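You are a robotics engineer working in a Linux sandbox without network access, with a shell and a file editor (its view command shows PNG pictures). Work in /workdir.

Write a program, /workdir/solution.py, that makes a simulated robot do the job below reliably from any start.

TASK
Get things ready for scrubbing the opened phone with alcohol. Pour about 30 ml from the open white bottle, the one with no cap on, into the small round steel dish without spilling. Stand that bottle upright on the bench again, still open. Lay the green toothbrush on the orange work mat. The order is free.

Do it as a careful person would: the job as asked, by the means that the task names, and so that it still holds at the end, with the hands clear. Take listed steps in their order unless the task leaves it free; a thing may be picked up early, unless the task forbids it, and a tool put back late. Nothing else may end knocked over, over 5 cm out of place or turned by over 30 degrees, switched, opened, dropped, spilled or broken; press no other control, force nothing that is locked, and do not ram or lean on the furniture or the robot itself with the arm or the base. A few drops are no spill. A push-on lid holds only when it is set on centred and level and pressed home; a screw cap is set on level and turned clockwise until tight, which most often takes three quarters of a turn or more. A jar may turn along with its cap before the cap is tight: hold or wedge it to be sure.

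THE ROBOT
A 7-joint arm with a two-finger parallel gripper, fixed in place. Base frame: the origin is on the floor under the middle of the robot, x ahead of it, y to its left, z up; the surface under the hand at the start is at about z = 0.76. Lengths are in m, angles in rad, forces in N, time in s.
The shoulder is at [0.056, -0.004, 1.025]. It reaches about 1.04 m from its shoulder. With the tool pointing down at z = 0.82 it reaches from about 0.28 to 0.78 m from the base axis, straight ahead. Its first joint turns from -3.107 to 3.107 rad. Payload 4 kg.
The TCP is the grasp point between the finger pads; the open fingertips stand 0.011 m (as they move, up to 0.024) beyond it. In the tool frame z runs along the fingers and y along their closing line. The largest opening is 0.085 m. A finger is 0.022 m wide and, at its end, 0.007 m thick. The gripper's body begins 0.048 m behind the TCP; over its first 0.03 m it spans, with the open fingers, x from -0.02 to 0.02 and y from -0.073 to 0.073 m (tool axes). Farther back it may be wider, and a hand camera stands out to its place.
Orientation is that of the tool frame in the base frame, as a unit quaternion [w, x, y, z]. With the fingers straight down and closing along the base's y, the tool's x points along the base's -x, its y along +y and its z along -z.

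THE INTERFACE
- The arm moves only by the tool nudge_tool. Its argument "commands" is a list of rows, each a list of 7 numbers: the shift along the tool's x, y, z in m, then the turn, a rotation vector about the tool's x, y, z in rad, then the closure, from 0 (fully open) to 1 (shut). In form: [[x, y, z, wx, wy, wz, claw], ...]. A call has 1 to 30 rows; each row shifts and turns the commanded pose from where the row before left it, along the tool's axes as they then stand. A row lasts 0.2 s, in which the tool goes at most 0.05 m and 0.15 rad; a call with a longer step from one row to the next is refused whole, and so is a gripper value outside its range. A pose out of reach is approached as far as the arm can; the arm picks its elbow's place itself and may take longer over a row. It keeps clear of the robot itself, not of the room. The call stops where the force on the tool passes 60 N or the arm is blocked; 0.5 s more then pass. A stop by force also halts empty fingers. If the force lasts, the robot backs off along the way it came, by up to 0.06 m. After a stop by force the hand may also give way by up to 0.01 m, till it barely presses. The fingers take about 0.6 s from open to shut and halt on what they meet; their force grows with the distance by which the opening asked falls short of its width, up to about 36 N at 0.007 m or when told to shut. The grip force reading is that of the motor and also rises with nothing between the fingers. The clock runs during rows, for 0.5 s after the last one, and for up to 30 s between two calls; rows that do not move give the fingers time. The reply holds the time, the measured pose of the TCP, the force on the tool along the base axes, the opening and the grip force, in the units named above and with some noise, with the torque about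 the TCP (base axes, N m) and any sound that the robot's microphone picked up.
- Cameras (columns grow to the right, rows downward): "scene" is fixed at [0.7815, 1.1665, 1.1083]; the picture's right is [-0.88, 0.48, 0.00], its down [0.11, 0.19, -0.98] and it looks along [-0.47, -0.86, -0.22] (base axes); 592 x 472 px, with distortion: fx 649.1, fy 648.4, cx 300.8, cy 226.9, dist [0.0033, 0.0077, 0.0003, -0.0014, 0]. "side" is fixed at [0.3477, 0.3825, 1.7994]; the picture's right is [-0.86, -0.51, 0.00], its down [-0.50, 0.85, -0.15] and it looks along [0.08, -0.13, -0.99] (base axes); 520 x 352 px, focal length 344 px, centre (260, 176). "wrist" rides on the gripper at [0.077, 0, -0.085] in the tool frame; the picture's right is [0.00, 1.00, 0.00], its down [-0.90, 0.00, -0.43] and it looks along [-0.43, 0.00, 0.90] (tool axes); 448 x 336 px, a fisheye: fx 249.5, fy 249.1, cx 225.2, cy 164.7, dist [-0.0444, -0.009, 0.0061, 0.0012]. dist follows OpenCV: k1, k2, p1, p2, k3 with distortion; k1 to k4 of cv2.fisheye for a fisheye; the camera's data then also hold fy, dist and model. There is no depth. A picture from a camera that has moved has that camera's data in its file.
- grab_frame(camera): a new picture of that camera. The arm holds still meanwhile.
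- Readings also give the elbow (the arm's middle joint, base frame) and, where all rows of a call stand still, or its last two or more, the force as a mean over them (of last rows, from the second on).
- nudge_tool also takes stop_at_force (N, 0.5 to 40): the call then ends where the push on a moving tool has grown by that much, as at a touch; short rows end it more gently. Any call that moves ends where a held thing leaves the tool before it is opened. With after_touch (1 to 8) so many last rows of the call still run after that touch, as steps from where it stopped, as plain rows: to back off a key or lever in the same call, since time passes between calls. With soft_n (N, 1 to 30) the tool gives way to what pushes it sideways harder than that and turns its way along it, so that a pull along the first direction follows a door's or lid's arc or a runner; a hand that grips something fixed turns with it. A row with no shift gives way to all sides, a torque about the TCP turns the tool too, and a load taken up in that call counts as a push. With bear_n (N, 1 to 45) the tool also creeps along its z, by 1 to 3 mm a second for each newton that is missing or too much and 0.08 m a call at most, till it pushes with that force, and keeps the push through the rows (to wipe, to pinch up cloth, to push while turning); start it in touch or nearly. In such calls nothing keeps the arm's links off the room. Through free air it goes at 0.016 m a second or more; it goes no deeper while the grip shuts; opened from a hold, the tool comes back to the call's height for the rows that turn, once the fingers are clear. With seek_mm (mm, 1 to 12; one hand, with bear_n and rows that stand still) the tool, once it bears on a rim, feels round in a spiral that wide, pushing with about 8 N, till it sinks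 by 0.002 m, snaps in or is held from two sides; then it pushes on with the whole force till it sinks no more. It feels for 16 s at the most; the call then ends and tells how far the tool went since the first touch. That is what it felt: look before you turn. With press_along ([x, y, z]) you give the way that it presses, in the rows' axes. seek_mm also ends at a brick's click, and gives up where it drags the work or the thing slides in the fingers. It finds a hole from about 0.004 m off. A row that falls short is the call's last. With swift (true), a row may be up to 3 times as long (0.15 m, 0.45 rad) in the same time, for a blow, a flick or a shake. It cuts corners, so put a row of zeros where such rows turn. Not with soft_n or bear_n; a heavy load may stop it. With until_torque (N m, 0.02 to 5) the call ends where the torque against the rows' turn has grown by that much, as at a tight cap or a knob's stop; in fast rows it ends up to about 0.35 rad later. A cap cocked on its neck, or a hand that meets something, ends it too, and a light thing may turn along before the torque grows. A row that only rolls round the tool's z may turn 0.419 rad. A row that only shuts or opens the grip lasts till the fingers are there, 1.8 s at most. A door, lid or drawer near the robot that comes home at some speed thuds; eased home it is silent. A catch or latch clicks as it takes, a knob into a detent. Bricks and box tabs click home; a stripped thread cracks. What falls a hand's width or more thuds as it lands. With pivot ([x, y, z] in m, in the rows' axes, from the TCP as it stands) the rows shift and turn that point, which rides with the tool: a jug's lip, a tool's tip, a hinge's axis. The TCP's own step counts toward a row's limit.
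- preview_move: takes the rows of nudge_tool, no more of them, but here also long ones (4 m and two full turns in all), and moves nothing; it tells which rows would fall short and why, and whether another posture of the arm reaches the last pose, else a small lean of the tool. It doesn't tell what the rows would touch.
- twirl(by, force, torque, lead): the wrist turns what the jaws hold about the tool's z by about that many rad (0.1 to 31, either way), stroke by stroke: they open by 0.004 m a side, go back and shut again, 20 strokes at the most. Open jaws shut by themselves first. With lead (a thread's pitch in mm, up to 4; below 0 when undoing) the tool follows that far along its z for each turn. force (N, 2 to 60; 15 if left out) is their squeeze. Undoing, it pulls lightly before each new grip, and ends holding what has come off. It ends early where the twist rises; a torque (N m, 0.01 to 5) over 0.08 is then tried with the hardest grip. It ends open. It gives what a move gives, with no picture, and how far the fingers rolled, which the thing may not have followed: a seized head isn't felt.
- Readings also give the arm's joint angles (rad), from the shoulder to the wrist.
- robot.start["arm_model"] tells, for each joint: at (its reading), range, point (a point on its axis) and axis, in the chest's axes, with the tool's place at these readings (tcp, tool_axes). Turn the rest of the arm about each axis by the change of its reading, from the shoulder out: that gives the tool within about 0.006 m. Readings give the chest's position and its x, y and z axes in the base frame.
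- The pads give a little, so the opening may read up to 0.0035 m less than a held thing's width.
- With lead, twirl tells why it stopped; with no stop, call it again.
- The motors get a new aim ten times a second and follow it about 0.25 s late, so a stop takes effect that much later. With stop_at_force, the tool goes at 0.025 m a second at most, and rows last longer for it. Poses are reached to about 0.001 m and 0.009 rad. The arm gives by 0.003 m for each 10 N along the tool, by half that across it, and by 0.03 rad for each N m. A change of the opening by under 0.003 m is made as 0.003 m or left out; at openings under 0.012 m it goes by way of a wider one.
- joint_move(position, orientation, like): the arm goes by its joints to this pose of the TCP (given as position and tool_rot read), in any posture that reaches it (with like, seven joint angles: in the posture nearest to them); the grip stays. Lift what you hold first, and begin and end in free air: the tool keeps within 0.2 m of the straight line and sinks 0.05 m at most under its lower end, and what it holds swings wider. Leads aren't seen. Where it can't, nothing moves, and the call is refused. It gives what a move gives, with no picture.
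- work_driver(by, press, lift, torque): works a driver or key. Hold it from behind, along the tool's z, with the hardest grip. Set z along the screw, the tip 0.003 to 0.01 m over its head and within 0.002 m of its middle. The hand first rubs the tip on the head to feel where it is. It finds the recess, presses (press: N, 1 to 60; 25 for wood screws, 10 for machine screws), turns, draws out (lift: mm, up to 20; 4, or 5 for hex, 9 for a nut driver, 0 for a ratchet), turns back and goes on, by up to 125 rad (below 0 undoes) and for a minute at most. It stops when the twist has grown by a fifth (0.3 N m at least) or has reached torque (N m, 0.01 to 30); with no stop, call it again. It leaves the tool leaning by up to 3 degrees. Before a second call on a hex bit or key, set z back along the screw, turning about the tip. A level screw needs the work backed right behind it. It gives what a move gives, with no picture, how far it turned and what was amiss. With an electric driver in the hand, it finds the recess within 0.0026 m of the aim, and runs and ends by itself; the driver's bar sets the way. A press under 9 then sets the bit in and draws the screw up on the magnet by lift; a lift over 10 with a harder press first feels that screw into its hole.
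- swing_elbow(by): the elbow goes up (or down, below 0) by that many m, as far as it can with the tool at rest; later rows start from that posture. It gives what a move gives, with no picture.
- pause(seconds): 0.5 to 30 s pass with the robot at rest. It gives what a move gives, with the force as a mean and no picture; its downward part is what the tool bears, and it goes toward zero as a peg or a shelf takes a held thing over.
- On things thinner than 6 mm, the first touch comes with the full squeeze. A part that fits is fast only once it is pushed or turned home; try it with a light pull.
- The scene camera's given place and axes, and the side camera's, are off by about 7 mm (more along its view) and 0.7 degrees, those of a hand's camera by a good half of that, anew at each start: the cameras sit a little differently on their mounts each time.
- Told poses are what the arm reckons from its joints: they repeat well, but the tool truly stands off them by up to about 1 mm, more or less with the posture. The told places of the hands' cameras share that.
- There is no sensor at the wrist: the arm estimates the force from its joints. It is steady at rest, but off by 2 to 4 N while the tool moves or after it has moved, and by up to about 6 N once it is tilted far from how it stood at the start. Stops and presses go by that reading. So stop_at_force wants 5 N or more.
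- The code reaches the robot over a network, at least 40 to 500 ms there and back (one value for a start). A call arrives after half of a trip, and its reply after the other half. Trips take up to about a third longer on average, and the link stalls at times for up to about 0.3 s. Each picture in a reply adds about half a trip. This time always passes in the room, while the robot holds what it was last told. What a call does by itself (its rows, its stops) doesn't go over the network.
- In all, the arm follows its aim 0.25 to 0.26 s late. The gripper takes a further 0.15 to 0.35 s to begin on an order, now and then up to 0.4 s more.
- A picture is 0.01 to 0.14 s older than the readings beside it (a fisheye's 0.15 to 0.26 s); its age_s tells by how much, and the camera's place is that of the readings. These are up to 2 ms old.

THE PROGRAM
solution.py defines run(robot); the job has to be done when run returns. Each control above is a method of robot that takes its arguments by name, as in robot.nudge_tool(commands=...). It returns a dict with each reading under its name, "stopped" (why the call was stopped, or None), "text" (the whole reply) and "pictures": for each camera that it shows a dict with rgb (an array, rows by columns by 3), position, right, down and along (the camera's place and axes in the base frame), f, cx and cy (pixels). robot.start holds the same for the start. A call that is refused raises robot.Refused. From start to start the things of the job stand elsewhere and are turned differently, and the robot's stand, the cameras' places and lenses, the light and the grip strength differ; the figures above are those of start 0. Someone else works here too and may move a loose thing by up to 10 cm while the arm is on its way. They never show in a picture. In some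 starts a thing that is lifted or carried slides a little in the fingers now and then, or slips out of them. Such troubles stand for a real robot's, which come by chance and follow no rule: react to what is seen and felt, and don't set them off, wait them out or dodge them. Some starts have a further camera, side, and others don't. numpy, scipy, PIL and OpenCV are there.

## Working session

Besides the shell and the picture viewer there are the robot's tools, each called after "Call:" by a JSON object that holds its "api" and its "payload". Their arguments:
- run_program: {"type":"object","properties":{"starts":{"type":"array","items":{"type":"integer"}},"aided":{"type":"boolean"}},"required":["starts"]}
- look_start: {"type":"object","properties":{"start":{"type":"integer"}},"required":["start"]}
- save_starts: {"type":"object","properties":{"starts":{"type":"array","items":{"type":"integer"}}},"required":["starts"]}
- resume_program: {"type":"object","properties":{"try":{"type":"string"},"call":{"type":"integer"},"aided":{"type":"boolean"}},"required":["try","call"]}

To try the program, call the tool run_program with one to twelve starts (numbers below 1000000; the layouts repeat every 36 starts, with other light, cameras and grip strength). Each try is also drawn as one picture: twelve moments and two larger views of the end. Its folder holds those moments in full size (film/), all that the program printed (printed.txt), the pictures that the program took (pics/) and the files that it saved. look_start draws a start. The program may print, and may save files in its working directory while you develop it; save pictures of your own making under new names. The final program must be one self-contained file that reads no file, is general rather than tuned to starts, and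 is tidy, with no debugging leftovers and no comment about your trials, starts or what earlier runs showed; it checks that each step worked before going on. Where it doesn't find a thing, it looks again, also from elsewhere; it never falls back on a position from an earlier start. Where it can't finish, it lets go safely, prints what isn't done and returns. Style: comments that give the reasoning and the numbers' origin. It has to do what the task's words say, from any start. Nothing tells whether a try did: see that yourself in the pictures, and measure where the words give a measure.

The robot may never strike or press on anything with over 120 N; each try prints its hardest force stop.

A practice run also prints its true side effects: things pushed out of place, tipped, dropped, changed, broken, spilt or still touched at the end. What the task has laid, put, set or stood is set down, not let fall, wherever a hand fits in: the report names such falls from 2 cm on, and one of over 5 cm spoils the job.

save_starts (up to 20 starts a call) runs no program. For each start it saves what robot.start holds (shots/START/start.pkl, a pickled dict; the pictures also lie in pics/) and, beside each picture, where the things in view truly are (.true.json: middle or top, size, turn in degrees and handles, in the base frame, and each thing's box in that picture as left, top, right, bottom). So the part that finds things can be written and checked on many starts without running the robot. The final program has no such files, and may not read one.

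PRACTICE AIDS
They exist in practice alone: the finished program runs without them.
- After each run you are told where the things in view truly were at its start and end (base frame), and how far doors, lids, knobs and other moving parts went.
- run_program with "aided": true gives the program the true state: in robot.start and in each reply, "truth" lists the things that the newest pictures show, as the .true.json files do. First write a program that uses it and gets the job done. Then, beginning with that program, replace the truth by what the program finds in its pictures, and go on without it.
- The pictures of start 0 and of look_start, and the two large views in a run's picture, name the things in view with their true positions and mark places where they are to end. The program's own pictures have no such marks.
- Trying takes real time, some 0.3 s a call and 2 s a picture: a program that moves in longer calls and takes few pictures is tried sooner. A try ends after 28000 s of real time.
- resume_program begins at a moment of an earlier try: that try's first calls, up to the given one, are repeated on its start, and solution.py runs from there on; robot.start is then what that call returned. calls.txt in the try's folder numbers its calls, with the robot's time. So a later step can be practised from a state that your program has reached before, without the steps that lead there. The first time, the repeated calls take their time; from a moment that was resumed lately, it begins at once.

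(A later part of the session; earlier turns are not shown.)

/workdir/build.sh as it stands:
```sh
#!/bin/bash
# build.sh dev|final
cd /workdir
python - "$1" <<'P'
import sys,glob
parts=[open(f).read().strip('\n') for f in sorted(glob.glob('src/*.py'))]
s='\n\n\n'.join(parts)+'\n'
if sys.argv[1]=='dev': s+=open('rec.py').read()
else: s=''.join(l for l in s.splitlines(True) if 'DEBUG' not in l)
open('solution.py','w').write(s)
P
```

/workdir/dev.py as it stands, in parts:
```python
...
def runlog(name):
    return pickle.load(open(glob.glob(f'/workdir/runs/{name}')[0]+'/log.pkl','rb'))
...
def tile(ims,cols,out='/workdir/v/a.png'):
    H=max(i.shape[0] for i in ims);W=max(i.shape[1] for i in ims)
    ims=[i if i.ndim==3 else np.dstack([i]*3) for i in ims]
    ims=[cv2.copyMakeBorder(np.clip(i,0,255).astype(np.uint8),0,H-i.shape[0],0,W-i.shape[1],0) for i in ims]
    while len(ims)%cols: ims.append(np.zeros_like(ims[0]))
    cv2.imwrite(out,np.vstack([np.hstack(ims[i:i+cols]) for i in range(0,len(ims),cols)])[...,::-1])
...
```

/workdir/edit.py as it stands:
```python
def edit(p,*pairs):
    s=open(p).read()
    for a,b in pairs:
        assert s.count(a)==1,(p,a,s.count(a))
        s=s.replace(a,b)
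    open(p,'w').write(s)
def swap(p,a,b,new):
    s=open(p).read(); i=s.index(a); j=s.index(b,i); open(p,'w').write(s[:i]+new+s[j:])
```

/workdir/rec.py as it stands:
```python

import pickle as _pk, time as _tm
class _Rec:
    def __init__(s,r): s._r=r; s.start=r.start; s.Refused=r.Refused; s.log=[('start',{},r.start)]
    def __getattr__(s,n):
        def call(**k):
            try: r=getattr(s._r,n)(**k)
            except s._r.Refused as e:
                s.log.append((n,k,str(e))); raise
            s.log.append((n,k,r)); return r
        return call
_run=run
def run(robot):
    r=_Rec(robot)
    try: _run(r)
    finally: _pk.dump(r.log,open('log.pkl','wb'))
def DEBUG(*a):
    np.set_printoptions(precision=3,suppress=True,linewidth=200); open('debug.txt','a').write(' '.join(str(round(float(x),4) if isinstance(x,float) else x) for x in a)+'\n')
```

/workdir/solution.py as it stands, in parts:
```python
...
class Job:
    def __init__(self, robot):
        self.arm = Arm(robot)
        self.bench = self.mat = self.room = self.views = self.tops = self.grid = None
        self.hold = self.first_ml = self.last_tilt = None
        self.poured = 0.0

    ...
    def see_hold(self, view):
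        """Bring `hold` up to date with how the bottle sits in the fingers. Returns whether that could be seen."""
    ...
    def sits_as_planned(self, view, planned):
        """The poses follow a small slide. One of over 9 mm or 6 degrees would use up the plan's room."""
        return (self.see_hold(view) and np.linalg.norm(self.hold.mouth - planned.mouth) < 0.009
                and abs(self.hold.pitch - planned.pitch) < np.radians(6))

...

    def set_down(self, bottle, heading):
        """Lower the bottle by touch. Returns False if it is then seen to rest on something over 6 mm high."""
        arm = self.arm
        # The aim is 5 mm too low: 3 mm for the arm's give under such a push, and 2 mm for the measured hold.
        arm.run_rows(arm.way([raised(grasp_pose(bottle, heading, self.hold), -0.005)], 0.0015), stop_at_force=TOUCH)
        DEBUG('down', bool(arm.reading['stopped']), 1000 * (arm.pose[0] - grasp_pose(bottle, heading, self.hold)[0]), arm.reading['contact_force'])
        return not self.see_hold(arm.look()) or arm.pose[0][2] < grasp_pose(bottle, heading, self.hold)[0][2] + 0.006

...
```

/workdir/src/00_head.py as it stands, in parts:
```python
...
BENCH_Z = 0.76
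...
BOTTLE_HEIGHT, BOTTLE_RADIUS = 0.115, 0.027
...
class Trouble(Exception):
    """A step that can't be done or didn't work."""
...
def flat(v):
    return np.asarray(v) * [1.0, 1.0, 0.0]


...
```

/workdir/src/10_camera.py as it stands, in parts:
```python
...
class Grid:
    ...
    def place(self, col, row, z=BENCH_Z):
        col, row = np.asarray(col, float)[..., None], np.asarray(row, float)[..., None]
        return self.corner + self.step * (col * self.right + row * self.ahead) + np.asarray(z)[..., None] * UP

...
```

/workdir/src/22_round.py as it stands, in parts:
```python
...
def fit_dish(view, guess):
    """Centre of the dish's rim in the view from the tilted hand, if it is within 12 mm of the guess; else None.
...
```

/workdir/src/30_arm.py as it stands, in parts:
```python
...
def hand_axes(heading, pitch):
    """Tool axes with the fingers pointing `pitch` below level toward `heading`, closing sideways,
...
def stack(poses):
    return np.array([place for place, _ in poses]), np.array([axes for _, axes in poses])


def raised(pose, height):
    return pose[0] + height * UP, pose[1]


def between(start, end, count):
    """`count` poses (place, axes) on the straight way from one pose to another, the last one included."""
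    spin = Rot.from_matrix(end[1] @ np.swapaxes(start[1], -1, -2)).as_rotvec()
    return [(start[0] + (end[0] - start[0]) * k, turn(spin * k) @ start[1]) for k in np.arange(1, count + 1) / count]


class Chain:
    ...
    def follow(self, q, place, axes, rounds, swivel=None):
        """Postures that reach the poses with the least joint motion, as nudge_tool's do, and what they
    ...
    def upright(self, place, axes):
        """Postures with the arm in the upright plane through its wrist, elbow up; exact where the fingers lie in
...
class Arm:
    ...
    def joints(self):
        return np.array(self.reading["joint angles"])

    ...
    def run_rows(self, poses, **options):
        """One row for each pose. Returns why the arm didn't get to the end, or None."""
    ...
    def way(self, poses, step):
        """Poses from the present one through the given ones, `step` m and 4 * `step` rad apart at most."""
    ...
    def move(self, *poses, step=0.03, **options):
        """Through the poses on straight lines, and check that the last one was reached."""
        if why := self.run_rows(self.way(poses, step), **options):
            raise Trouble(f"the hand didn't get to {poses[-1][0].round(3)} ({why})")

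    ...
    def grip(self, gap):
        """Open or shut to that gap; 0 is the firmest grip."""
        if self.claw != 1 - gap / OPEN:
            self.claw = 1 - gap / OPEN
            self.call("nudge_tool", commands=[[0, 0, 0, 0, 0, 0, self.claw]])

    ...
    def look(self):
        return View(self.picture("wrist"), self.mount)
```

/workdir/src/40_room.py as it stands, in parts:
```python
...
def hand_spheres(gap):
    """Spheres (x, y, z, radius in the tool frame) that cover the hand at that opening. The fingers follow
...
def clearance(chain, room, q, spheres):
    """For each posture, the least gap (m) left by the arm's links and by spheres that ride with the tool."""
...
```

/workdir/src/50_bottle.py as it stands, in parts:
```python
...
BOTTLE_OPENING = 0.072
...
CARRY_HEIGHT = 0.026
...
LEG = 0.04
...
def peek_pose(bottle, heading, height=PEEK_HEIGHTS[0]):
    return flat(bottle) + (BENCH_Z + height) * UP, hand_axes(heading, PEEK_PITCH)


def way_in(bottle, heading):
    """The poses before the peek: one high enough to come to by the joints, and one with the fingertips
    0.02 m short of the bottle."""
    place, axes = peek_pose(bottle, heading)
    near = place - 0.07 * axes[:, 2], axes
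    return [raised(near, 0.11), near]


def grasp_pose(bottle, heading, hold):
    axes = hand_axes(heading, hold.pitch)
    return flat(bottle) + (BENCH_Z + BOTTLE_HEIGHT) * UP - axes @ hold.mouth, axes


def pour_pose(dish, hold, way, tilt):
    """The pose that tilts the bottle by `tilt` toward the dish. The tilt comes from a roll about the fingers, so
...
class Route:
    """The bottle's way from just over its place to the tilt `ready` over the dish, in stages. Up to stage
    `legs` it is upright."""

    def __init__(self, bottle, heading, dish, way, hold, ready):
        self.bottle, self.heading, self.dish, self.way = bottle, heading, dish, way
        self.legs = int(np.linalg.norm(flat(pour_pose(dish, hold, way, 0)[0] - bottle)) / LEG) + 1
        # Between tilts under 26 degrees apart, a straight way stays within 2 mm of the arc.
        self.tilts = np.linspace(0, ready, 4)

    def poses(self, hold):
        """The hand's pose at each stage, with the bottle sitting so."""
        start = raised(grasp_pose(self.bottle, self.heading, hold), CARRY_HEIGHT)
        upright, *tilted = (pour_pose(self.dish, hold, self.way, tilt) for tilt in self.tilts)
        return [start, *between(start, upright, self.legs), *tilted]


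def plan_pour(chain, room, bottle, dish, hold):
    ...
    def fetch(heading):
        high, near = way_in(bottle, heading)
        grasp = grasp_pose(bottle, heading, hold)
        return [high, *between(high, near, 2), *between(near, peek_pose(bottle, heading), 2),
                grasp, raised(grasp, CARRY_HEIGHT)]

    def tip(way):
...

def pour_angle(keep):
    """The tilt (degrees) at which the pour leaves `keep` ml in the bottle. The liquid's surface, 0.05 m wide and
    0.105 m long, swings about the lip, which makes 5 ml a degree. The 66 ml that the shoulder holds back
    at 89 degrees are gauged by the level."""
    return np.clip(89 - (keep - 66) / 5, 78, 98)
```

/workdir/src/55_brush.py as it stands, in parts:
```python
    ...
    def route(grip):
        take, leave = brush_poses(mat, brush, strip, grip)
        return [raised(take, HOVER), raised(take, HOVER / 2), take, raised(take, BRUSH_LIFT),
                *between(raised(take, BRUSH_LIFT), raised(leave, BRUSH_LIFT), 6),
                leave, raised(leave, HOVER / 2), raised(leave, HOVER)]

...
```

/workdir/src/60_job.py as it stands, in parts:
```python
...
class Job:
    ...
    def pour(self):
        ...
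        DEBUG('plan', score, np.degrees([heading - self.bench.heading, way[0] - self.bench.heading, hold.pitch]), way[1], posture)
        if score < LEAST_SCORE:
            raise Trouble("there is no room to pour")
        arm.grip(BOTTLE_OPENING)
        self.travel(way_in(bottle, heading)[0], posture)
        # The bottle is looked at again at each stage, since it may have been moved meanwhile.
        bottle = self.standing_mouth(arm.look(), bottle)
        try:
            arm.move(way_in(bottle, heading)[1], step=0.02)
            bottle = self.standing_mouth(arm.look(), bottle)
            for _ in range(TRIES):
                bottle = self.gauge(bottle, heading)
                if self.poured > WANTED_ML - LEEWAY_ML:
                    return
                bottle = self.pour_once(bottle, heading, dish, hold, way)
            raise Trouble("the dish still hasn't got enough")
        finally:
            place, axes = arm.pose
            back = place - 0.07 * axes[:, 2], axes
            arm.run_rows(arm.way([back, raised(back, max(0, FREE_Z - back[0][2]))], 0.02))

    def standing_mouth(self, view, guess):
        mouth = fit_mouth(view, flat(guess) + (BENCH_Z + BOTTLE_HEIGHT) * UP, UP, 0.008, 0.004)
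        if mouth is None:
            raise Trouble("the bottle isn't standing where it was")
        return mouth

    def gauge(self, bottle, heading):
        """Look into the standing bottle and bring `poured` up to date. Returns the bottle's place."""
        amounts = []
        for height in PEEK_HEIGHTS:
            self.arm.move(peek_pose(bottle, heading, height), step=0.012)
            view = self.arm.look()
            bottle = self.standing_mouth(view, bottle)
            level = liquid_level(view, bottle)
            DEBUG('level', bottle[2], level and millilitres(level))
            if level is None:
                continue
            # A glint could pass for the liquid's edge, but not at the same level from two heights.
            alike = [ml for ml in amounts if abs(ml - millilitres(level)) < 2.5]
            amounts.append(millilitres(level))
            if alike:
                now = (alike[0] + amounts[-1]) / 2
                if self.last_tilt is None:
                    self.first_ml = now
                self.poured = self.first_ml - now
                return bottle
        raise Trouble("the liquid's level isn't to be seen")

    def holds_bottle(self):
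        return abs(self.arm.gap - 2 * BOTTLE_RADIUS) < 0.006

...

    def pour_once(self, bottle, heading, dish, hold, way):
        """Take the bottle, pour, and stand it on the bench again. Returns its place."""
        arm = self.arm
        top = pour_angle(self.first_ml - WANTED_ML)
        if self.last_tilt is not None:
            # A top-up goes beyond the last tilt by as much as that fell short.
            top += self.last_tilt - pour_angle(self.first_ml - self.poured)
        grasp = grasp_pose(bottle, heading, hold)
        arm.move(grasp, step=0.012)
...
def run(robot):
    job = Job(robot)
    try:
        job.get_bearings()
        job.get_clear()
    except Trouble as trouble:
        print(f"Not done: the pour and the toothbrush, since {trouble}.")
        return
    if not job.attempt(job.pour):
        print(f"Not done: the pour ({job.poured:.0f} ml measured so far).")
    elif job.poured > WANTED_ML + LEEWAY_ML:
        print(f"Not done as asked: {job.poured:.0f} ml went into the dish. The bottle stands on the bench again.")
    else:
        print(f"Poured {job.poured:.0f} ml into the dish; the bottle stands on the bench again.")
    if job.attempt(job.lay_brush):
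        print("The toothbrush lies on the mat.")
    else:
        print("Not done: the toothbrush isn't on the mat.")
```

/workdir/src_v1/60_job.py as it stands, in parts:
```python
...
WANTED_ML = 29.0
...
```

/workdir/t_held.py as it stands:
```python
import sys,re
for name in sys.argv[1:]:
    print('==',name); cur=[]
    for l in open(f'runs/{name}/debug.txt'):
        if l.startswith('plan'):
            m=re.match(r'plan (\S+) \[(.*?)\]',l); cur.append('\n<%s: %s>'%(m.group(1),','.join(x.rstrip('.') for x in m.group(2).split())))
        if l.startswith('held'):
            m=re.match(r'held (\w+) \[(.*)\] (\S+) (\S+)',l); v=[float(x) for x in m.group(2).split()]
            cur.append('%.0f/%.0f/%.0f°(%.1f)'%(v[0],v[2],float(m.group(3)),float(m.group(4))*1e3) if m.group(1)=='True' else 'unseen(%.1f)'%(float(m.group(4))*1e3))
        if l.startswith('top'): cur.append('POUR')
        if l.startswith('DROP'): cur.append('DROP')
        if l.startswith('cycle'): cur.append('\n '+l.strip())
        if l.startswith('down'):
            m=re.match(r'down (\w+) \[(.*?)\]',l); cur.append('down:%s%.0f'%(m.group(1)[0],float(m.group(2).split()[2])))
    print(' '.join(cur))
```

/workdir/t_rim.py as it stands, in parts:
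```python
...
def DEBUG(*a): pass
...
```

```bash
cd /workdir && rm -rf src_v3 && cp -r src src_v3 && python - <<'EOF'
from edit import *
swap('src/50_bottle.py','def pour_angle(keep):','78, 98)','''def pour_angle(keep, amount):
    """The tilt (degrees) that pours `amount` ml and leaves `keep` ml in the bottle. The liquid's surface, 0.05 m wide
    and 0.105 m long, swings about the lip, which makes 5 ml a degree. Gauged by the level, the shoulder holds back
    60 ml at 89 degrees, and a fifth of the amount stays behind as well, since the flow is cut off before it ends."""
    return np.clip(89 - (keep - 60 - amount / 5) / 5, ''')
edit('src/50_bottle.py',
('''    """The bottle's way from just over its place to the tilt `ready` over the dish, in stages. Up to stage
    `legs` it is upright."""

    def __init__(self, bottle, heading, dish, way, hold, ready):
        self.bottle, self.heading, self.dish, self.way = bottle, heading, dish, way
        self.legs = int(np.linalg.norm(flat(pour_pose(dish, hold, way, 0)[0] - bottle)) / LEG) + 1
        # Between tilts under 26 degrees apart, a straight way stays within 2 mm of the arc.
        self.tilts = np.linspace(0, ready, 4)
''','''    """The bottle's way through `room`, planned for `hold`, in stages: from just over its place to where it is
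    ready to be tipped to the tilt `top` (degrees) over the dish. Up to stage `legs` it is upright."""

    def __init__(self, room, hold, bottle, heading, dish, way, top):
        self.room, self.hold, self.bottle, self.heading = room, hold, bottle, heading
        self.dish, self.way, self.top = dish, way, top
        self.legs = int(np.linalg.norm(flat(pour_pose(dish, hold, way, 0)[0] - bottle)) / LEG) + 1
        # 20 degrees short of the top nothing flows yet, and the dish is in view beside the bottle.
        # Between tilts under 26 degrees apart, a straight way stays within 2 mm of the arc.
        self.tilts = np.radians(np.linspace(0, top - 20, 4))
'''))
edit('src/60_job.py',
("self.hold = self.first_ml = self.last_tilt = None\n        self.poured = 0.0","self.hold = self.first_ml = None\n        self.poured, self.aim, self.tipped = 0.0, WANTED_ML, False"),
("if self.last_tilt is None:\n                    self.first_ml = now","if not self.tipped:\n                    self.first_ml = now"),
("""                bottle = self.pour_once(bottle, heading, dish, hold, way)
""","""                # Half of a shortfall is put down to chance; by the other half a top-up aims beyond the last pour.
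                missing = WANTED_ML - self.poured
                aim = self.aim + missing / 2 if self.tipped else WANTED_ML
                top = pour_angle(self.first_ml - aim, missing)
                bottle = self.pour_once(Route(room, hold, bottle, heading, dish, way, top), aim)
"""))
swap('src/60_job.py','    def pour_once(self','    def set_down(','''    def pour_once(self, route, aim):
        """Take the bottle, pour up to `aim` ml in all, and stand it on the bench again. Returns its place."""
        arm = self.arm
        if not self.take_bottle(grasp_pose(route.bottle, route.heading, route.hold), route.hold):
            raise Trouble("the fingers didn't close on the bottle as they should")
        try:
            for stage in range(route.legs + len(route.tilts)):
                arm.move(route.poses(self.hold)[stage], step=0.015)
                view = arm.look()
                if not self.sits_as_planned(view, route.hold):
                    print("The bottle has slid in the fingers; it is set down and taken anew.")
                    return route.bottle
            dish = fit_dish(view, route.dish)
            if dish is None:
                raise Trouble("the dish isn't where it was")
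        finally:
            pass

''')
EOF
cp src_v3/60_job.py /tmp/old60.py; grep -n "def pour_once" -A3 src/60_job.py
```

```text
226:    def pour_once(self, route, aim):
227-        """Take the bottle, pour up to `aim` ml in all, and stand it on the bench again. Returns its place."""
228-        arm = self.arm
229-        if not self.take_bottle(grasp_pose(route.bottle, route.heading, route.hold), route.hold):
```

```bash
cd /workdir && python - <<'EOF'
from edit import *
swap('src/60_job.py','    def pour_once(self','    def set_down(','''    def take_bottle(self, bottle, heading, hold):
        self.arm.grip(BOTTLE_OPENING)
        self.arm.move(grasp_pose(bottle, heading, hold), step=0.012)
        self.arm.grip(0)
        self.hold = hold
        if not self.sits_as_planned(self.arm.look(), hold):
            raise Trouble("the fingers didn't close on the bottle as they should")

    def pour_once(self, route, aim):
        """Take the bottle, pour up to `aim` ml in all, and stand it on the bench again. Returns its place."""
        self.take_bottle(route.bottle, route.heading, route.hold)
        try:
            for stage in range(route.legs + len(route.tilts)):
                self.arm.move(route.poses(self.hold)[stage], step=0.015)
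                view = self.arm.look()
                if not self.sits_as_planned(view, route.hold):
                    print("The bottle has slid in the fingers; it is set down and taken anew.")
                    break
            else:
                self.tip(route, fit_dish(view, route.dish), aim)
        finally:
            bottle = self.put_back(route, stage)
        return bottle

    def tip(self, route, dish, aim):
        if dish is None:
            raise Trouble("the dish isn't where it was")
        self.aim, self.tipped = aim, True
        DEBUG('top', route.top)
        # A slow start or end lets the liquid creep down the neck and drip beside the dish. So the last 20
        # degrees take a second each way, and 2.4 s at the top let the flow die down.
        tilts = np.radians(route.top - np.array([20, 20, 16, 12, 8, 4] + [0] * 13 + [4.5, 9, 13.5, 18]))
        self.arm.run_rows([pour_pose(dish, self.hold, route.way, tilt) for tilt in tilts])

    def put_back(self, route, stage):
        """Carry the bottle back from that stage of the route, stand it where it was and let go. Returns its place."""
        arm, bottle = self.arm, route.bottle
        # Once it has slid through to its shoulder it can't be carried, and is only brought upright.
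        while stage > (0 if self.holds_bottle() else route.legs):
            self.renew_grip(route)
            # Taking up this stage's pose anew lifts the foot clear, should it have sunk.
            poses = route.poses(self.hold)
            arm.run_rows(arm.way([poses[stage], poses[stage - 1]], 0.015))
            self.see_hold(arm.look())
            stage -= 1
        if not self.holds_bottle():
            raise Trouble("the bottle has slipped out of the grip")
        if not self.set_down(bottle, route.heading):
            # Something has been put in its place. The way by which the hand came is free.
            bottle = bottle - 0.08 * hand_axes(route.heading, 0)[:, 2]
            arm.run_rows(arm.way([raised(grasp_pose(place, route.heading, self.hold), CARRY_HEIGHT)
                                  for place in (route.bottle, bottle)], 0.01))
            self.set_down(bottle, route.heading)
        arm.grip(BOTTLE_OPENING)
        return bottle

    def renew_grip(self, route):
        """A bottle that has slid down to the bench is held by the top of its wall only. If it stands there, within
        the 4 mm and 4 degrees that thin clutter makes, take it lower down, where the hand has 8 mm to spare."""
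        arm, (place, axes) = self.arm, self.arm.pose
        mouth, heading = place + axes @ self.hold.mouth, np.arctan2(axes[1, 2], axes[0, 2])
        if mouth[2] < BENCH_Z + BOTTLE_HEIGHT + 0.004 and (axes @ self.hold.up)[2] > np.cos(np.radians(4)):
            q, _ = arm.chain.follow(arm.joints[None], *stack([grasp_pose(mouth, heading, route.hold)]), 4)
            DEBUG('renew', mouth[2], clearance(arm.chain, route.room, q, hand_spheres(BOTTLE_OPENING))[0])
            if clearance(arm.chain, route.room, q, hand_spheres(BOTTLE_OPENING))[0] > 0.008:
                self.take_bottle(mouth, heading, route.hold)

''')
EOF
cat fault2.py
```

```text
# fault injection: the bottle is let slide down to the bench before chosen legs
_cycle=[0]; _n=[0]; _route=[None]
_ri=Route.__init__
def _init(s,*a):
    _ri(s,*a); _cycle[0]+=1; _n[0]=0; _route[0]=s; DEBUG('cycle',_cycle[0],'legs',s.legs)
Route.__init__=_init
_rr=Arm.run_rows
def _rows(s,poses,**o):
    if s.claw==1 and s.gap>0.048 and not o:
        L=_route[0].legs
        at={1:1,2:max(2,L-1),3:L+1,4:L+5+4}.get(_cycle[0])
        if _n[0]==at:
            DEBUG('DROP at',at); s.grip(0.058); s.grip(0)
        _n[0]+=1
    return _rr(s,poses,**o)
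Arm.run_rows=_rows
```

```bash
cd /workdir && ./build.sh dev && cat fault2.py >> solution.py && python -c "import ast;ast.parse(open('solution.py').read())" && sed -i "s/if l.startswith('DROP'): cur.append('DROP')/if l.startswith('DROP'): cur.append('DROP')\n        if l.startswith('renew'): cur.append('RENEW(%s)'%l.split()[2])/" t_held.py
```

```text
(no output)
```

Call:
{"api": "run_program", "payload": {"starts": [2019,2012,2013]}}

```text
start 2019: the program ran to its end; ended at 350 s after 236 calls; force stops 0; side effects: none; picture: runs/030_start2019/film.png
truly, at the start (base frame, m): alcohol refill bottle middle [0.579, 0.352, 0.817], turned -152.0 degrees; steel dish middle [0.403, 0.545, 0.771], turned -45.0 degrees; repair bench top [0.559, 0.502, 0.76], turned -45.0 degrees; cleaning toothbrush middle [0.351, 0.36, 0.765], turned -114.0 degrees; silicone work mat middle [0.215, 0.449, 0.761], turned -47.0 degrees; flux syringe middle [0.469, 0.296, 0.77], turned 27.0 degrees; syringe plunger middle [0.403, 0.263, 0.771], slid to 0.0 (shut 0.0, open 0.019); plastic opening wedge middle [0.46, 0.328, 0.762], turned -57.0 degrees; button phone board middle [0.425, 0.203, 0.768], turned -51.0 degrees; foam gasket middle [0.39, 0.249, 0.76], turned -64.0 degrees; button phone housing middle [0.405, 0.211, 0.763], turned -62.0 degrees; bottle cap middle [0.746, 0.329, 0.892], turned -105.0 degrees; cotton scrap middle [0.288, 0.216, 0.761]; charging board middle [0.268, 0.341, 0.763], turned -117.0 degrees; screen cloth middle [0.662, 0.227, 0.761], its own corners [[0.554, 0.224, 0.761], [0.663, 0.124, 0.761], [0.765, 0.23, 0.761], [0.656, 0.329, 0.761]], 100% lying open; tin lid middle [0.343, 0.496, 0.77], turned -45.0 degrees
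truly, at the end (base frame, m): alcohol refill bottle middle [0.58, 0.354, 0.817], turned -166.0 degrees; steel dish middle [0.403, 0.545, 0.771], turned -45.0 degrees; repair bench top [0.559, 0.502, 0.76], turned -45.0 degrees; cleaning toothbrush middle [0.263, 0.395, 0.767], turned -112.0 degrees; silicone work mat middle [0.215, 0.449, 0.761], turned -47.0 degrees; charging board middle [0.268, 0.341, 0.763], turned -117.0 degrees; phone main board middle [0.218, 0.435, 0.763], turned -28.0 degrees; zoom knob middle [0.107, 0.455, 1.045], turned to 0.0 degrees (shut 0.0, open 270.0); tin lid middle [0.343, 0.496, 0.77], turned -45.0 degrees; focus knob middle [0.229, 0.608, 0.995], turned to -2.5 degrees (shut -180.0, open 180.0); solder paste tin middle [0.343, 0.496, 0.766], turned -45.0 degrees; microscope head middle [0.097, 0.525, 1.034], slid to -0.0003 (shut -0.02, open 0.02); phone battery middle [0.168, 0.513, 0.766], turned -51.0 degrees; opened phone middle [0.156, 0.503, 0.765], turned -51.0 degrees; cotton scrap middle [0.288, 0.216, 0.761]; spout cap middle [0.364, 0.619, 0.867], turned -45.0 degrees
truly, parts that move: syringe plunger slides from 0 (shut) to 19 (open) mm: 0 at the start, 0 to 0 on the way, 0 at the end; zoom knob turns from 0 (shut) to 270 (open) degrees: 0 at the start, 0 to 0 on the way, 0 at the end; microscope head slides from -20 (shut) to 20 (open) mm: -0.3 at the start, -0.3 to -0.3 on the way, -0.3 at the end; heating plate dial turns from 0 (shut) to 180 (open) degrees: 0 at the start, 0 to 0 on the way, 0 at the end; focus knob turns from -180 (shut) to 180 (open) degrees: -2.5 at the start, -2.5 to -2.5 on the way, -2.5 at the end; bottle side slides from 0 (shut) to 5 (open) mm: -0 at the start, -0 to -0 on the way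, -0 at the end
The bottle has slid in the fingers; it is set down and taken anew.
The bottle has slid in the fingers; it is set down and taken anew.
The bottle has slid in the fingers; it is set down and taken anew.
Poured 30 ml into the dish; the bottle stands on the bench again.
The toothbrush lies on the mat.

start 2012: the program ran to its end; ended at 514 s after 376 calls; force stops 0; side effects: alcohol refill tipped; spilled 5 ml or g; alcohol refill was dropped, not set down; something was spilt; picture: runs/030_start2012/film.png
truly, at the start (base frame, m): alcohol refill bottle middle [0.525, 0.387, 0.817], turned 49.0 degrees; steel dish middle [0.342, 0.538, 0.771], turned 29.0 degrees; repair bench top [0.594, 0.466, 0.76], turned -45.0 degrees; cleaning toothbrush middle [0.374, 0.301, 0.766], turned -109.0 degrees; silicone work mat middle [0.25, 0.414, 0.761], turned -47.0 degrees; white usb plug middle [-0.02, 0.506, 1.176], turned -45.0 degrees; cream usb plug middle [0.013, 0.525, 1.176], turned -45.0 degrees; red usb plug middle [0.046, 0.559, 1.176], turned -45.0 degrees; zoom knob middle [0.142, 0.419, 1.045], turned to 0.0 degrees (shut 0.0, open 270.0); white usb plug middle [0.062, 0.574, 1.176], turned -45.0 degrees; microscope head middle [0.133, 0.49, 1.034], slid to -0.0003 (shut -0.02, open 0.02); short white charging lead middle [-0.028, 0.499, 0.88]; ring light lead middle [0.068, 0.576, 0.916]; microscope boom middle [0.173, 0.633, 0.987], turned to -0.0 degrees (shut 0.0, open 40.0); focus knob middle [0.264, 0.573, 0.995], turned to -2.5 degrees (shut -180.0, open 180.0); red charging lead middle [0.022, 0.509, 0.838]
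truly, at the end (base frame, m): alcohol refill bottle middle [0.279, 0.501, 0.794], turned 71.0 degrees; steel dish middle [0.342, 0.538, 0.771], turned 29.0 degrees; repair bench top [0.594, 0.466, 0.76], turned -45.0 degrees; cleaning toothbrush middle [0.298, 0.361, 0.767], turned -112.0 degrees; silicone work mat middle [0.25, 0.414, 0.761], turned -47.0 degrees; zoom knob middle [0.142, 0.419, 1.045], turned to 0.0 degrees (shut 0.0, open 270.0); phone main board middle [0.253, 0.399, 0.763], turned -28.0 degrees; charging board middle [0.303, 0.306, 0.763], turned -117.0 degrees; tin lid middle [0.379, 0.461, 0.77], turned -45.0 degrees; focus knob middle [0.264, 0.573, 0.995], turned to -2.5 degrees (shut -180.0, open 180.0); solder paste tin middle [0.379, 0.461, 0.766], turned -45.0 degrees; microscope head middle [0.133, 0.49, 1.034], slid to -0.0003 (shut -0.02, open 0.02); phone battery middle [0.203, 0.477, 0.766], turned -51.0 degrees; opened phone middle [0.191, 0.467, 0.765], turned -51.0 degrees; cotton scrap middle [0.323, 0.181, 0.761]; spout cap middle [0.399, 0.584, 0.867], turned -45.0 degrees
truly, parts that move: zoom knob turns from 0 (shut) to 270 (open) degrees: 0 at the start, 0 to 0 on the way, 0 at the end; microscope head slides from -20 (shut) to 20 (open) mm: -0.3 at the start, -0.3 to -0.3 on the way, -0.3 at the end; microscope boom turns from 0 (shut) to 40 (open) degrees: -0 at the start, -0 to -0 on the way, -0 at the end; focus knob turns from -180 (shut) to 180 (open) degrees: -2.5 at the start, -2.5 to -2.5 on the way, -2.5 at the end; syringe plunger slides from 0 (shut) to 19 (open) mm: 0 at the start, 0 to 0 on the way, 0 at the end; heating plate dial turns from 0 (shut) to 180 (open) degrees: 0 at the start, 0 to 0 on the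 way, 0 at the end; bottle side slides from 0 (shut) to 5 (open) mm: -0 at the start, -0 to -0 on the way, -0 at the end; tweezers leg turns from 0 (shut) to 5 (open) degrees: -0 at the start, -0 to -0 on the way, -0 at the end
The bottle has slid in the fingers; it is set down and taken anew.
The bottle has slid in the fingers; it is set down and taken anew.
The bottle has slid in the fingers; it is set down and taken anew.
Looking again: the bottle has slipped out of the grip.
Looking again: the open bottle isn't to be seen.
Looking again: the open bottle isn't to be seen.
Looking again: the open bottle isn't to be seen.
Looking again: the open bottle isn't to be seen.
Not done: the pour (0 ml measured so far).
The toothbrush lies on the mat.

start 2013: the program ran to its end; ended at 381 s after 292 calls; force stops 0; side effects: none; picture: runs/030_start2013/film.png
truly, at the start (base frame, m): alcohol refill bottle middle [0.627, 0.373, 0.817], turned 120.0 degrees; steel dish middle [0.469, 0.502, 0.771], turned 137.0 degrees; repair bench top [0.594, 0.537, 0.76], turned -45.0 degrees; cleaning toothbrush middle [0.383, 0.391, 0.766], turned -111.0 degrees; silicone work mat middle [0.25, 0.484, 0.761], turned -47.0 degrees; zoom knob middle [0.142, 0.49, 1.045], turned to 0.0 degrees (shut 0.0, open 270.0); microscope head middle [0.133, 0.561, 1.034], slid to -0.0003 (shut -0.02, open 0.02); cream usb plug middle [0.013, 0.596, 1.176], turned -45.0 degrees; focus knob middle [0.264, 0.644, 0.995], turned to -2.5 degrees (shut -180.0, open 180.0); white usb plug middle [-0.02, 0.577, 1.176], turned -45.0 degrees; ring light lead middle [0.068, 0.647, 0.916]; microscope boom middle [0.173, 0.703, 0.987], turned to -0.0 degrees (shut 0.0, open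 40.0); short white charging lead middle [-0.028, 0.57, 0.88]; red charging lead middle [0.022, 0.58, 0.838]; long white charging lead middle [0.03, 0.583, 0.832]; phone main board middle [0.253, 0.47, 0.763], turned -28.0 degrees
truly, at the end (base frame, m): alcohol refill bottle middle [0.627, 0.375, 0.817], turned 104.0 degrees; steel dish middle [0.469, 0.502, 0.771], turned 137.0 degrees; repair bench top [0.594, 0.537, 0.76], turned -45.0 degrees; cleaning toothbrush middle [0.299, 0.428, 0.767], turned -117.0 degrees; silicone work mat middle [0.25, 0.484, 0.761], turned -47.0 degrees; charging board middle [0.303, 0.376, 0.763], turned -117.0 degrees; phone main board middle [0.253, 0.47, 0.763], turned -28.0 degrees; zoom knob middle [0.142, 0.49, 1.045], turned to 0.0 degrees (shut 0.0, open 270.0); tin lid middle [0.379, 0.531, 0.77], turned -45.0 degrees; focus knob middle [0.264, 0.644, 0.995], turned to -2.5 degrees (shut -180.0, open 180.0); solder paste tin middle [0.379, 0.531, 0.766], turned -45.0 degrees; microscope head middle [0.133, 0.561, 1.034], slid to -0.0003 (shut -0.02, open 0.02); phone battery middle [0.203, 0.548, 0.766], turned -51.0 degrees; opened phone middle [0.191, 0.538, 0.765], turned -51.0 degrees; cotton scrap middle [0.323, 0.252, 0.761]; syringe plunger middle [0.438, 0.298, 0.771], slid to 0.0 (shut 0.0, open 0.019)
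truly, parts that move: zoom knob turns from 0 (shut) to 270 (open) degrees: 0 at the start, 0 to 0 on the way, 0 at the end; microscope head slides from -20 (shut) to 20 (open) mm: -0.3 at the start, -0.3 to -0.3 on the way, -0.3 at the end; focus knob turns from -180 (shut) to 180 (open) degrees: -2.5 at the start, -2.5 to -2.5 on the way, -2.5 at the end; microscope boom turns from 0 (shut) to 40 (open) degrees: -0 at the start, -0 to -0 on the way, -0 at the end; syringe plunger slides from 0 (shut) to 19 (open) mm: 0 at the start, 0 to 0 on the way, 0 at the end; heating plate dial turns from 0 (shut) to 180 (open) degrees: 0 at the start, 0 to 0 on the way, 0 at the end; heating plate button slides from 0 (shut) to 2 (open) mm: -0 at the start, -0 to -0 on the way, -0 at the end; bottle side slides from 0 (shut) to 5 (open) mm: -0 at the start, -0 to -0 on the way, -0 at the end
The bottle has slid in the fingers; it is set down and taken anew.
The bottle has slid in the fingers; it is set down and taken anew.
The bottle has slid in the fingers; it is set down and taken anew.
Poured 28 ml into the dish; the bottle stands on the bench again.
Looking again: the toothbrush isn't between the fingers.
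The toothbrush lies on the mat.
```

```bash
cd /workdir && python t_held.py 030_start2019 030_start2012 030_start2013; python - <<'EOF'
from dev import *
log=runlog('030_start2012')
idx=[i for i,(n,k,r) in enumerate(log) if n=='grab_frame' and 'finger_gap' in log[i-1][2]]
held=[i for i in idx if log[i-1][2]['finger_gap']<0.06]
last=held[-4:]+[i for i in idx if i>held[-1]][:2]
print([(i,log[i-1][2]['finger_gap']) for i in last])
tile([log[i][2]['pictures']['wrist']['rgb'] for i in last],3)
EOF
```

```text
== 030_start2019

<0.0216: -30,5,30> 
 cycle 1 legs 5 58/-33/30°(53.5) 58/-33/30°(53.5) DROP 33/-21/31°(53.1) RENEW(0.068) 58/-33/31°(53.5) 58/-33/31°(53.5) down:F-0 58/-33/31°(53.5) 
 cycle 2 legs 5 57/-33/30°(53.5) 57/-33/30°(53.5) 35/-18/31°(52.1) RENEW(0.0694) 57/-33/31°(52.1) 57/-33/31°(52.1) down:F-1 57/-33/30°(52.1) 
 cycle 3 legs 5 58/-33/30°(52.1) 58/-33/30°(52.1) 58/-33/30°(52.1) 55/-36/32°(51.2) 37/-14/31°(51.5) RENEW(0.0621) 56/-35/30°(51.2) 56/-35/30°(51.2) 55/-35/31°(51.2) DROP 37/-16/30°(51.2) down:F-0 36/-16/31°(51.2) 
 cycle 4 legs 5 58/-33/30°(51.2) 58/-33/30°(51.2) 58/-33/30°(51.2) 58/-33/30°(51.2) 58/-33/31°(51.2) 58/-33/30°(51.2) 58/-33/30°(51.2) 58/-33/30°(51.2) 59/-34/30°(51.2) 59/-33/30°(51.2) POUR 58/-33/30°(51.2) 50/-37/33°(51.2) 50/-37/33°(51.2) 50/-37/33°(51.2) DROP 29/-21/33°(51.2) RENEW(0.0627) 57/-34/30°(51.2) 57/-34/30°(51.2) 57/-34/30°(51.2) 57/-34/30°(51.2) down:T-0 57/-34/30°(51.2)
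== 030_start2012

<0.0088: 80,110,20> 
 cycle 1 legs 6 55/-20/20°(51.5) 55/-19/20°(51.5) DROP 31/-11/20°(51.2) RENEW(0.0714) 56/-19/20°(51.2) 56/-19/20°(51.2) down:T-0 56/-19/20°(51.2) 
 cycle 2 legs 6 55/-19/20°(51.2) 56/-19/20°(51.2) 55/-19/20°(51.2) 56/-19/20°(51.2) 55/-19/20°(51.2) 56/-20/20°(51.2) DROP 43/-15/20°(51.2) 43/-15/20°(51.2) 43/-15/20°(51.2) 43/-15/20°(51.2) 43/-15/20°(51.2) 43/-15/20°(51.2) down:F-0 43/-15/20°(51.2) 
 cycle 3 legs 6 56/-19/20°(51.2) 56/-19/20°(51.2) 56/-19/20°(51.2) 56/-20/20°(51.2) 56/-19/20°(51.2) 55/-19/20°(51.2) 56/-19/20°(51.2) 56/-19/20°(51.2) DROP 33/-10/20°(51.2) 33/-10/20°(51.2) 33/-10/20°(51.2) 33/-10/20°(51.2) 33/-10/20°(51.2) 33/-10/20°(51.2) 33/-9/20°(51.2) 33/-9/20°(51.2) down:T-0 33/-10/20°(51.2) 
 cycle 4 legs 6 55/-21/20°(51.2) 55/-20/20°(51.2) 55/-20/20°(51.2) 55/-20/20°(51.2) 55/-20/20°(51.2) 55/-20/20°(51.2) 55/-20/20°(51.2) 55/-20/20°(51.2) 55/-20/20°(51.2) 55/-20/20°(51.2) 55/-20/20°(51.2) POUR 55/-21/20°(51.2) 55/-20/20°(51.2) 55/-20/20°(51.2) 55/-20/20°(51.2) DROP unseen(0.0)
== 030_start2013

<0.0209: -15,0,30> 
 cycle 1 legs 4 58/-34/30°(53.6) 59/-34/30°(53.6) DROP 36/-24/30°(53.6) RENEW(0.0466) 59/-34/30°(53.6) 59/-34/30°(53.6) down:T2 59/-34/30°(53.6) 
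 cycle 2 legs 4 59/-34/30°(53.6) 59/-34/30°(53.6) 59/-34/30°(53.6) 59/-34/30°(53.6) DROP 37/-22/30°(53.6) RENEW(0.0299) 59/-35/30°(53.6) 59/-35/30°(53.6) 59/-35/30°(53.6) 60/-35/30°(53.6) down:T1 59/-35/30°(53.6) 
 cycle 3 legs 4 59/-34/30°(53.6) 58/-34/30°(53.6) 58/-34/30°(53.6) 59/-34/30°(53.6) 58/-35/30°(53.6) 59/-35/30°(53.6) DROP 37/-22/31°(53.6) 37/-23/30°(53.6) 37/-23/30°(53.6) 37/-23/30°(53.6) 37/-23/30°(53.6) 37/-23/30°(53.6) down:T1 37/-23/30°(53.6) 
 cycle 4 legs 4 59/-35/30°(53.6) 60/-35/30°(53.6) 59/-35/30°(53.6) 59/-35/30°(53.6) 59/-35/30°(53.6) 59/-34/30°(53.6) 59/-35/30°(53.6) 59/-35/30°(53.6) 60/-35/30°(53.6) POUR 60/-35/30°(53.6) 59/-35/30°(53.6) 59/-35/30°(53.6) 59/-35/30°(53.6) DROP 38/-22/30°(52.4) RENEW(0.054) 60/-33/30°(52.1) 60/-33/30°(52.1) 60/-33/30°(52.1) down:T1 60/-33/30°(52.1)
[(225, 0.0512), (228, 0.0512), (231, 0.0512), (236, 0.0), (242, 0.0849), (245, 0.0849)]
```

View /workdir/v/a.png

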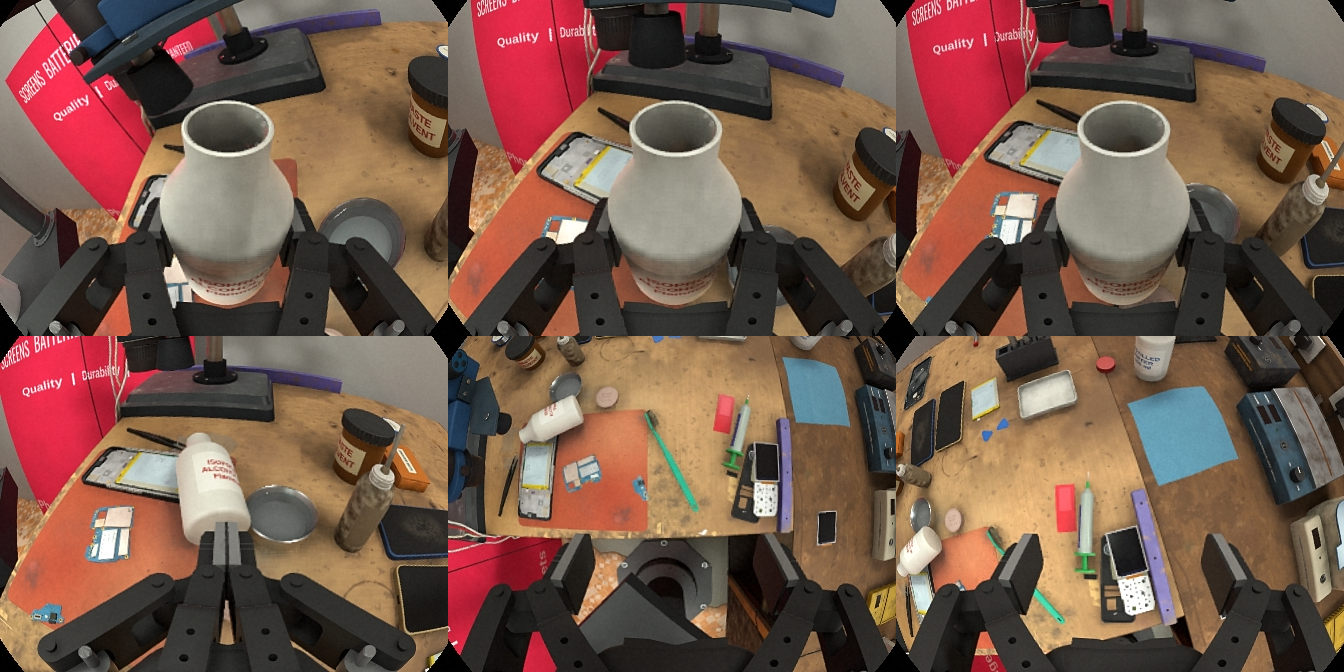

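```bash
cd /workdir && python - <<'EOF'
from dev import *
log=runlog('030_start2013')
idx=[i for i,(n,k,r) in enumerate(log) if n=='grab_frame']
low=[i for i in idx if abs(log[i-1][2]['tool_rot'][0])<0.02 and abs(log[i-1][2]['tool_rot'][3])<0.02]
print([(i,np.round(log[i-1][2]['position'],3).tolist()) for i in low])
tile([log[i][2]['pictures']['wrist']['rgb'] for i in low[:4]],4)
EOF
```

```text
[(239, [0.381, 0.391, 0.946]), (242, [0.383, 0.393, 0.816]), (278, [0.383, 0.361, 0.946]), (281, [0.386, 0.364, 0.816]), (292, [0.298, 0.431, 0.946])]
```

View /workdir/v/a.png

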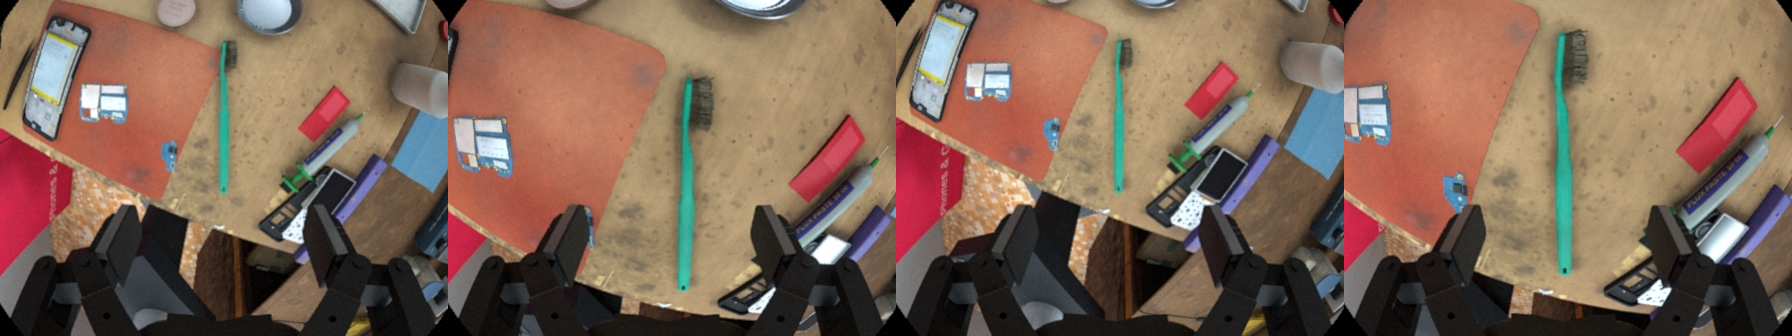

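```bash
cd /workdir && python - <<'EOF'
from edit import *
edit('src/50_bottle.py',
('''    """The poses before the peek: one high enough to come to by the joints, and one with the fingertips
    0.02 m short of the bottle."""
    place, axes = peek_pose(bottle, heading)
    near = place - 0.07 * axes[:, 2], axes
    return [raised(near, 0.11), near]
''','''    """The poses before the peek, with the fingertips 0.02 m short of the bottle: high enough to come to by
    the joints, then 0.01 m higher than its mouth, then in line with the peek."""
    place, axes = peek_pose(bottle, heading)
    return [raised((place - 0.07 * axes[:, 2], axes), height) for height in (0.11, 0.035, 0)]
'''),
('''        high, near = way_in(bottle, heading)
        grasp = grasp_pose(bottle, heading, hold)
        return [high, *between(high, near, 2), *between(near, peek_pose(bottle, heading), 2),
                grasp, raised(grasp, CARRY_HEIGHT)]
''','''        down, grasp = way_in(bottle, heading), grasp_pose(bottle, heading, hold)
        return [*down, *between(down[-1], peek_pose(bottle, heading), 2), grasp, raised(grasp, CARRY_HEIGHT)]
'''))
edit('src/60_job.py',
('''            arm.move(way_in(bottle, heading)[1], step=0.02)
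            bottle = self.standing_mouth(arm.look(), bottle)
''','''            for stage in (1, 2):
                arm.move(way_in(bottle, heading)[stage], step=0.02)
                bottle = self.standing_mouth(arm.look(), bottle)
'''),
('''print(f"Not done: the pour ({job.poured:.0f} ml measured so far).")''','''print(f"Not done: the pour ({job.poured:.0f} ml measured so far); the bottle may not be standing either.")'''))
EOF
./build.sh dev
```

```text
(no output)
```

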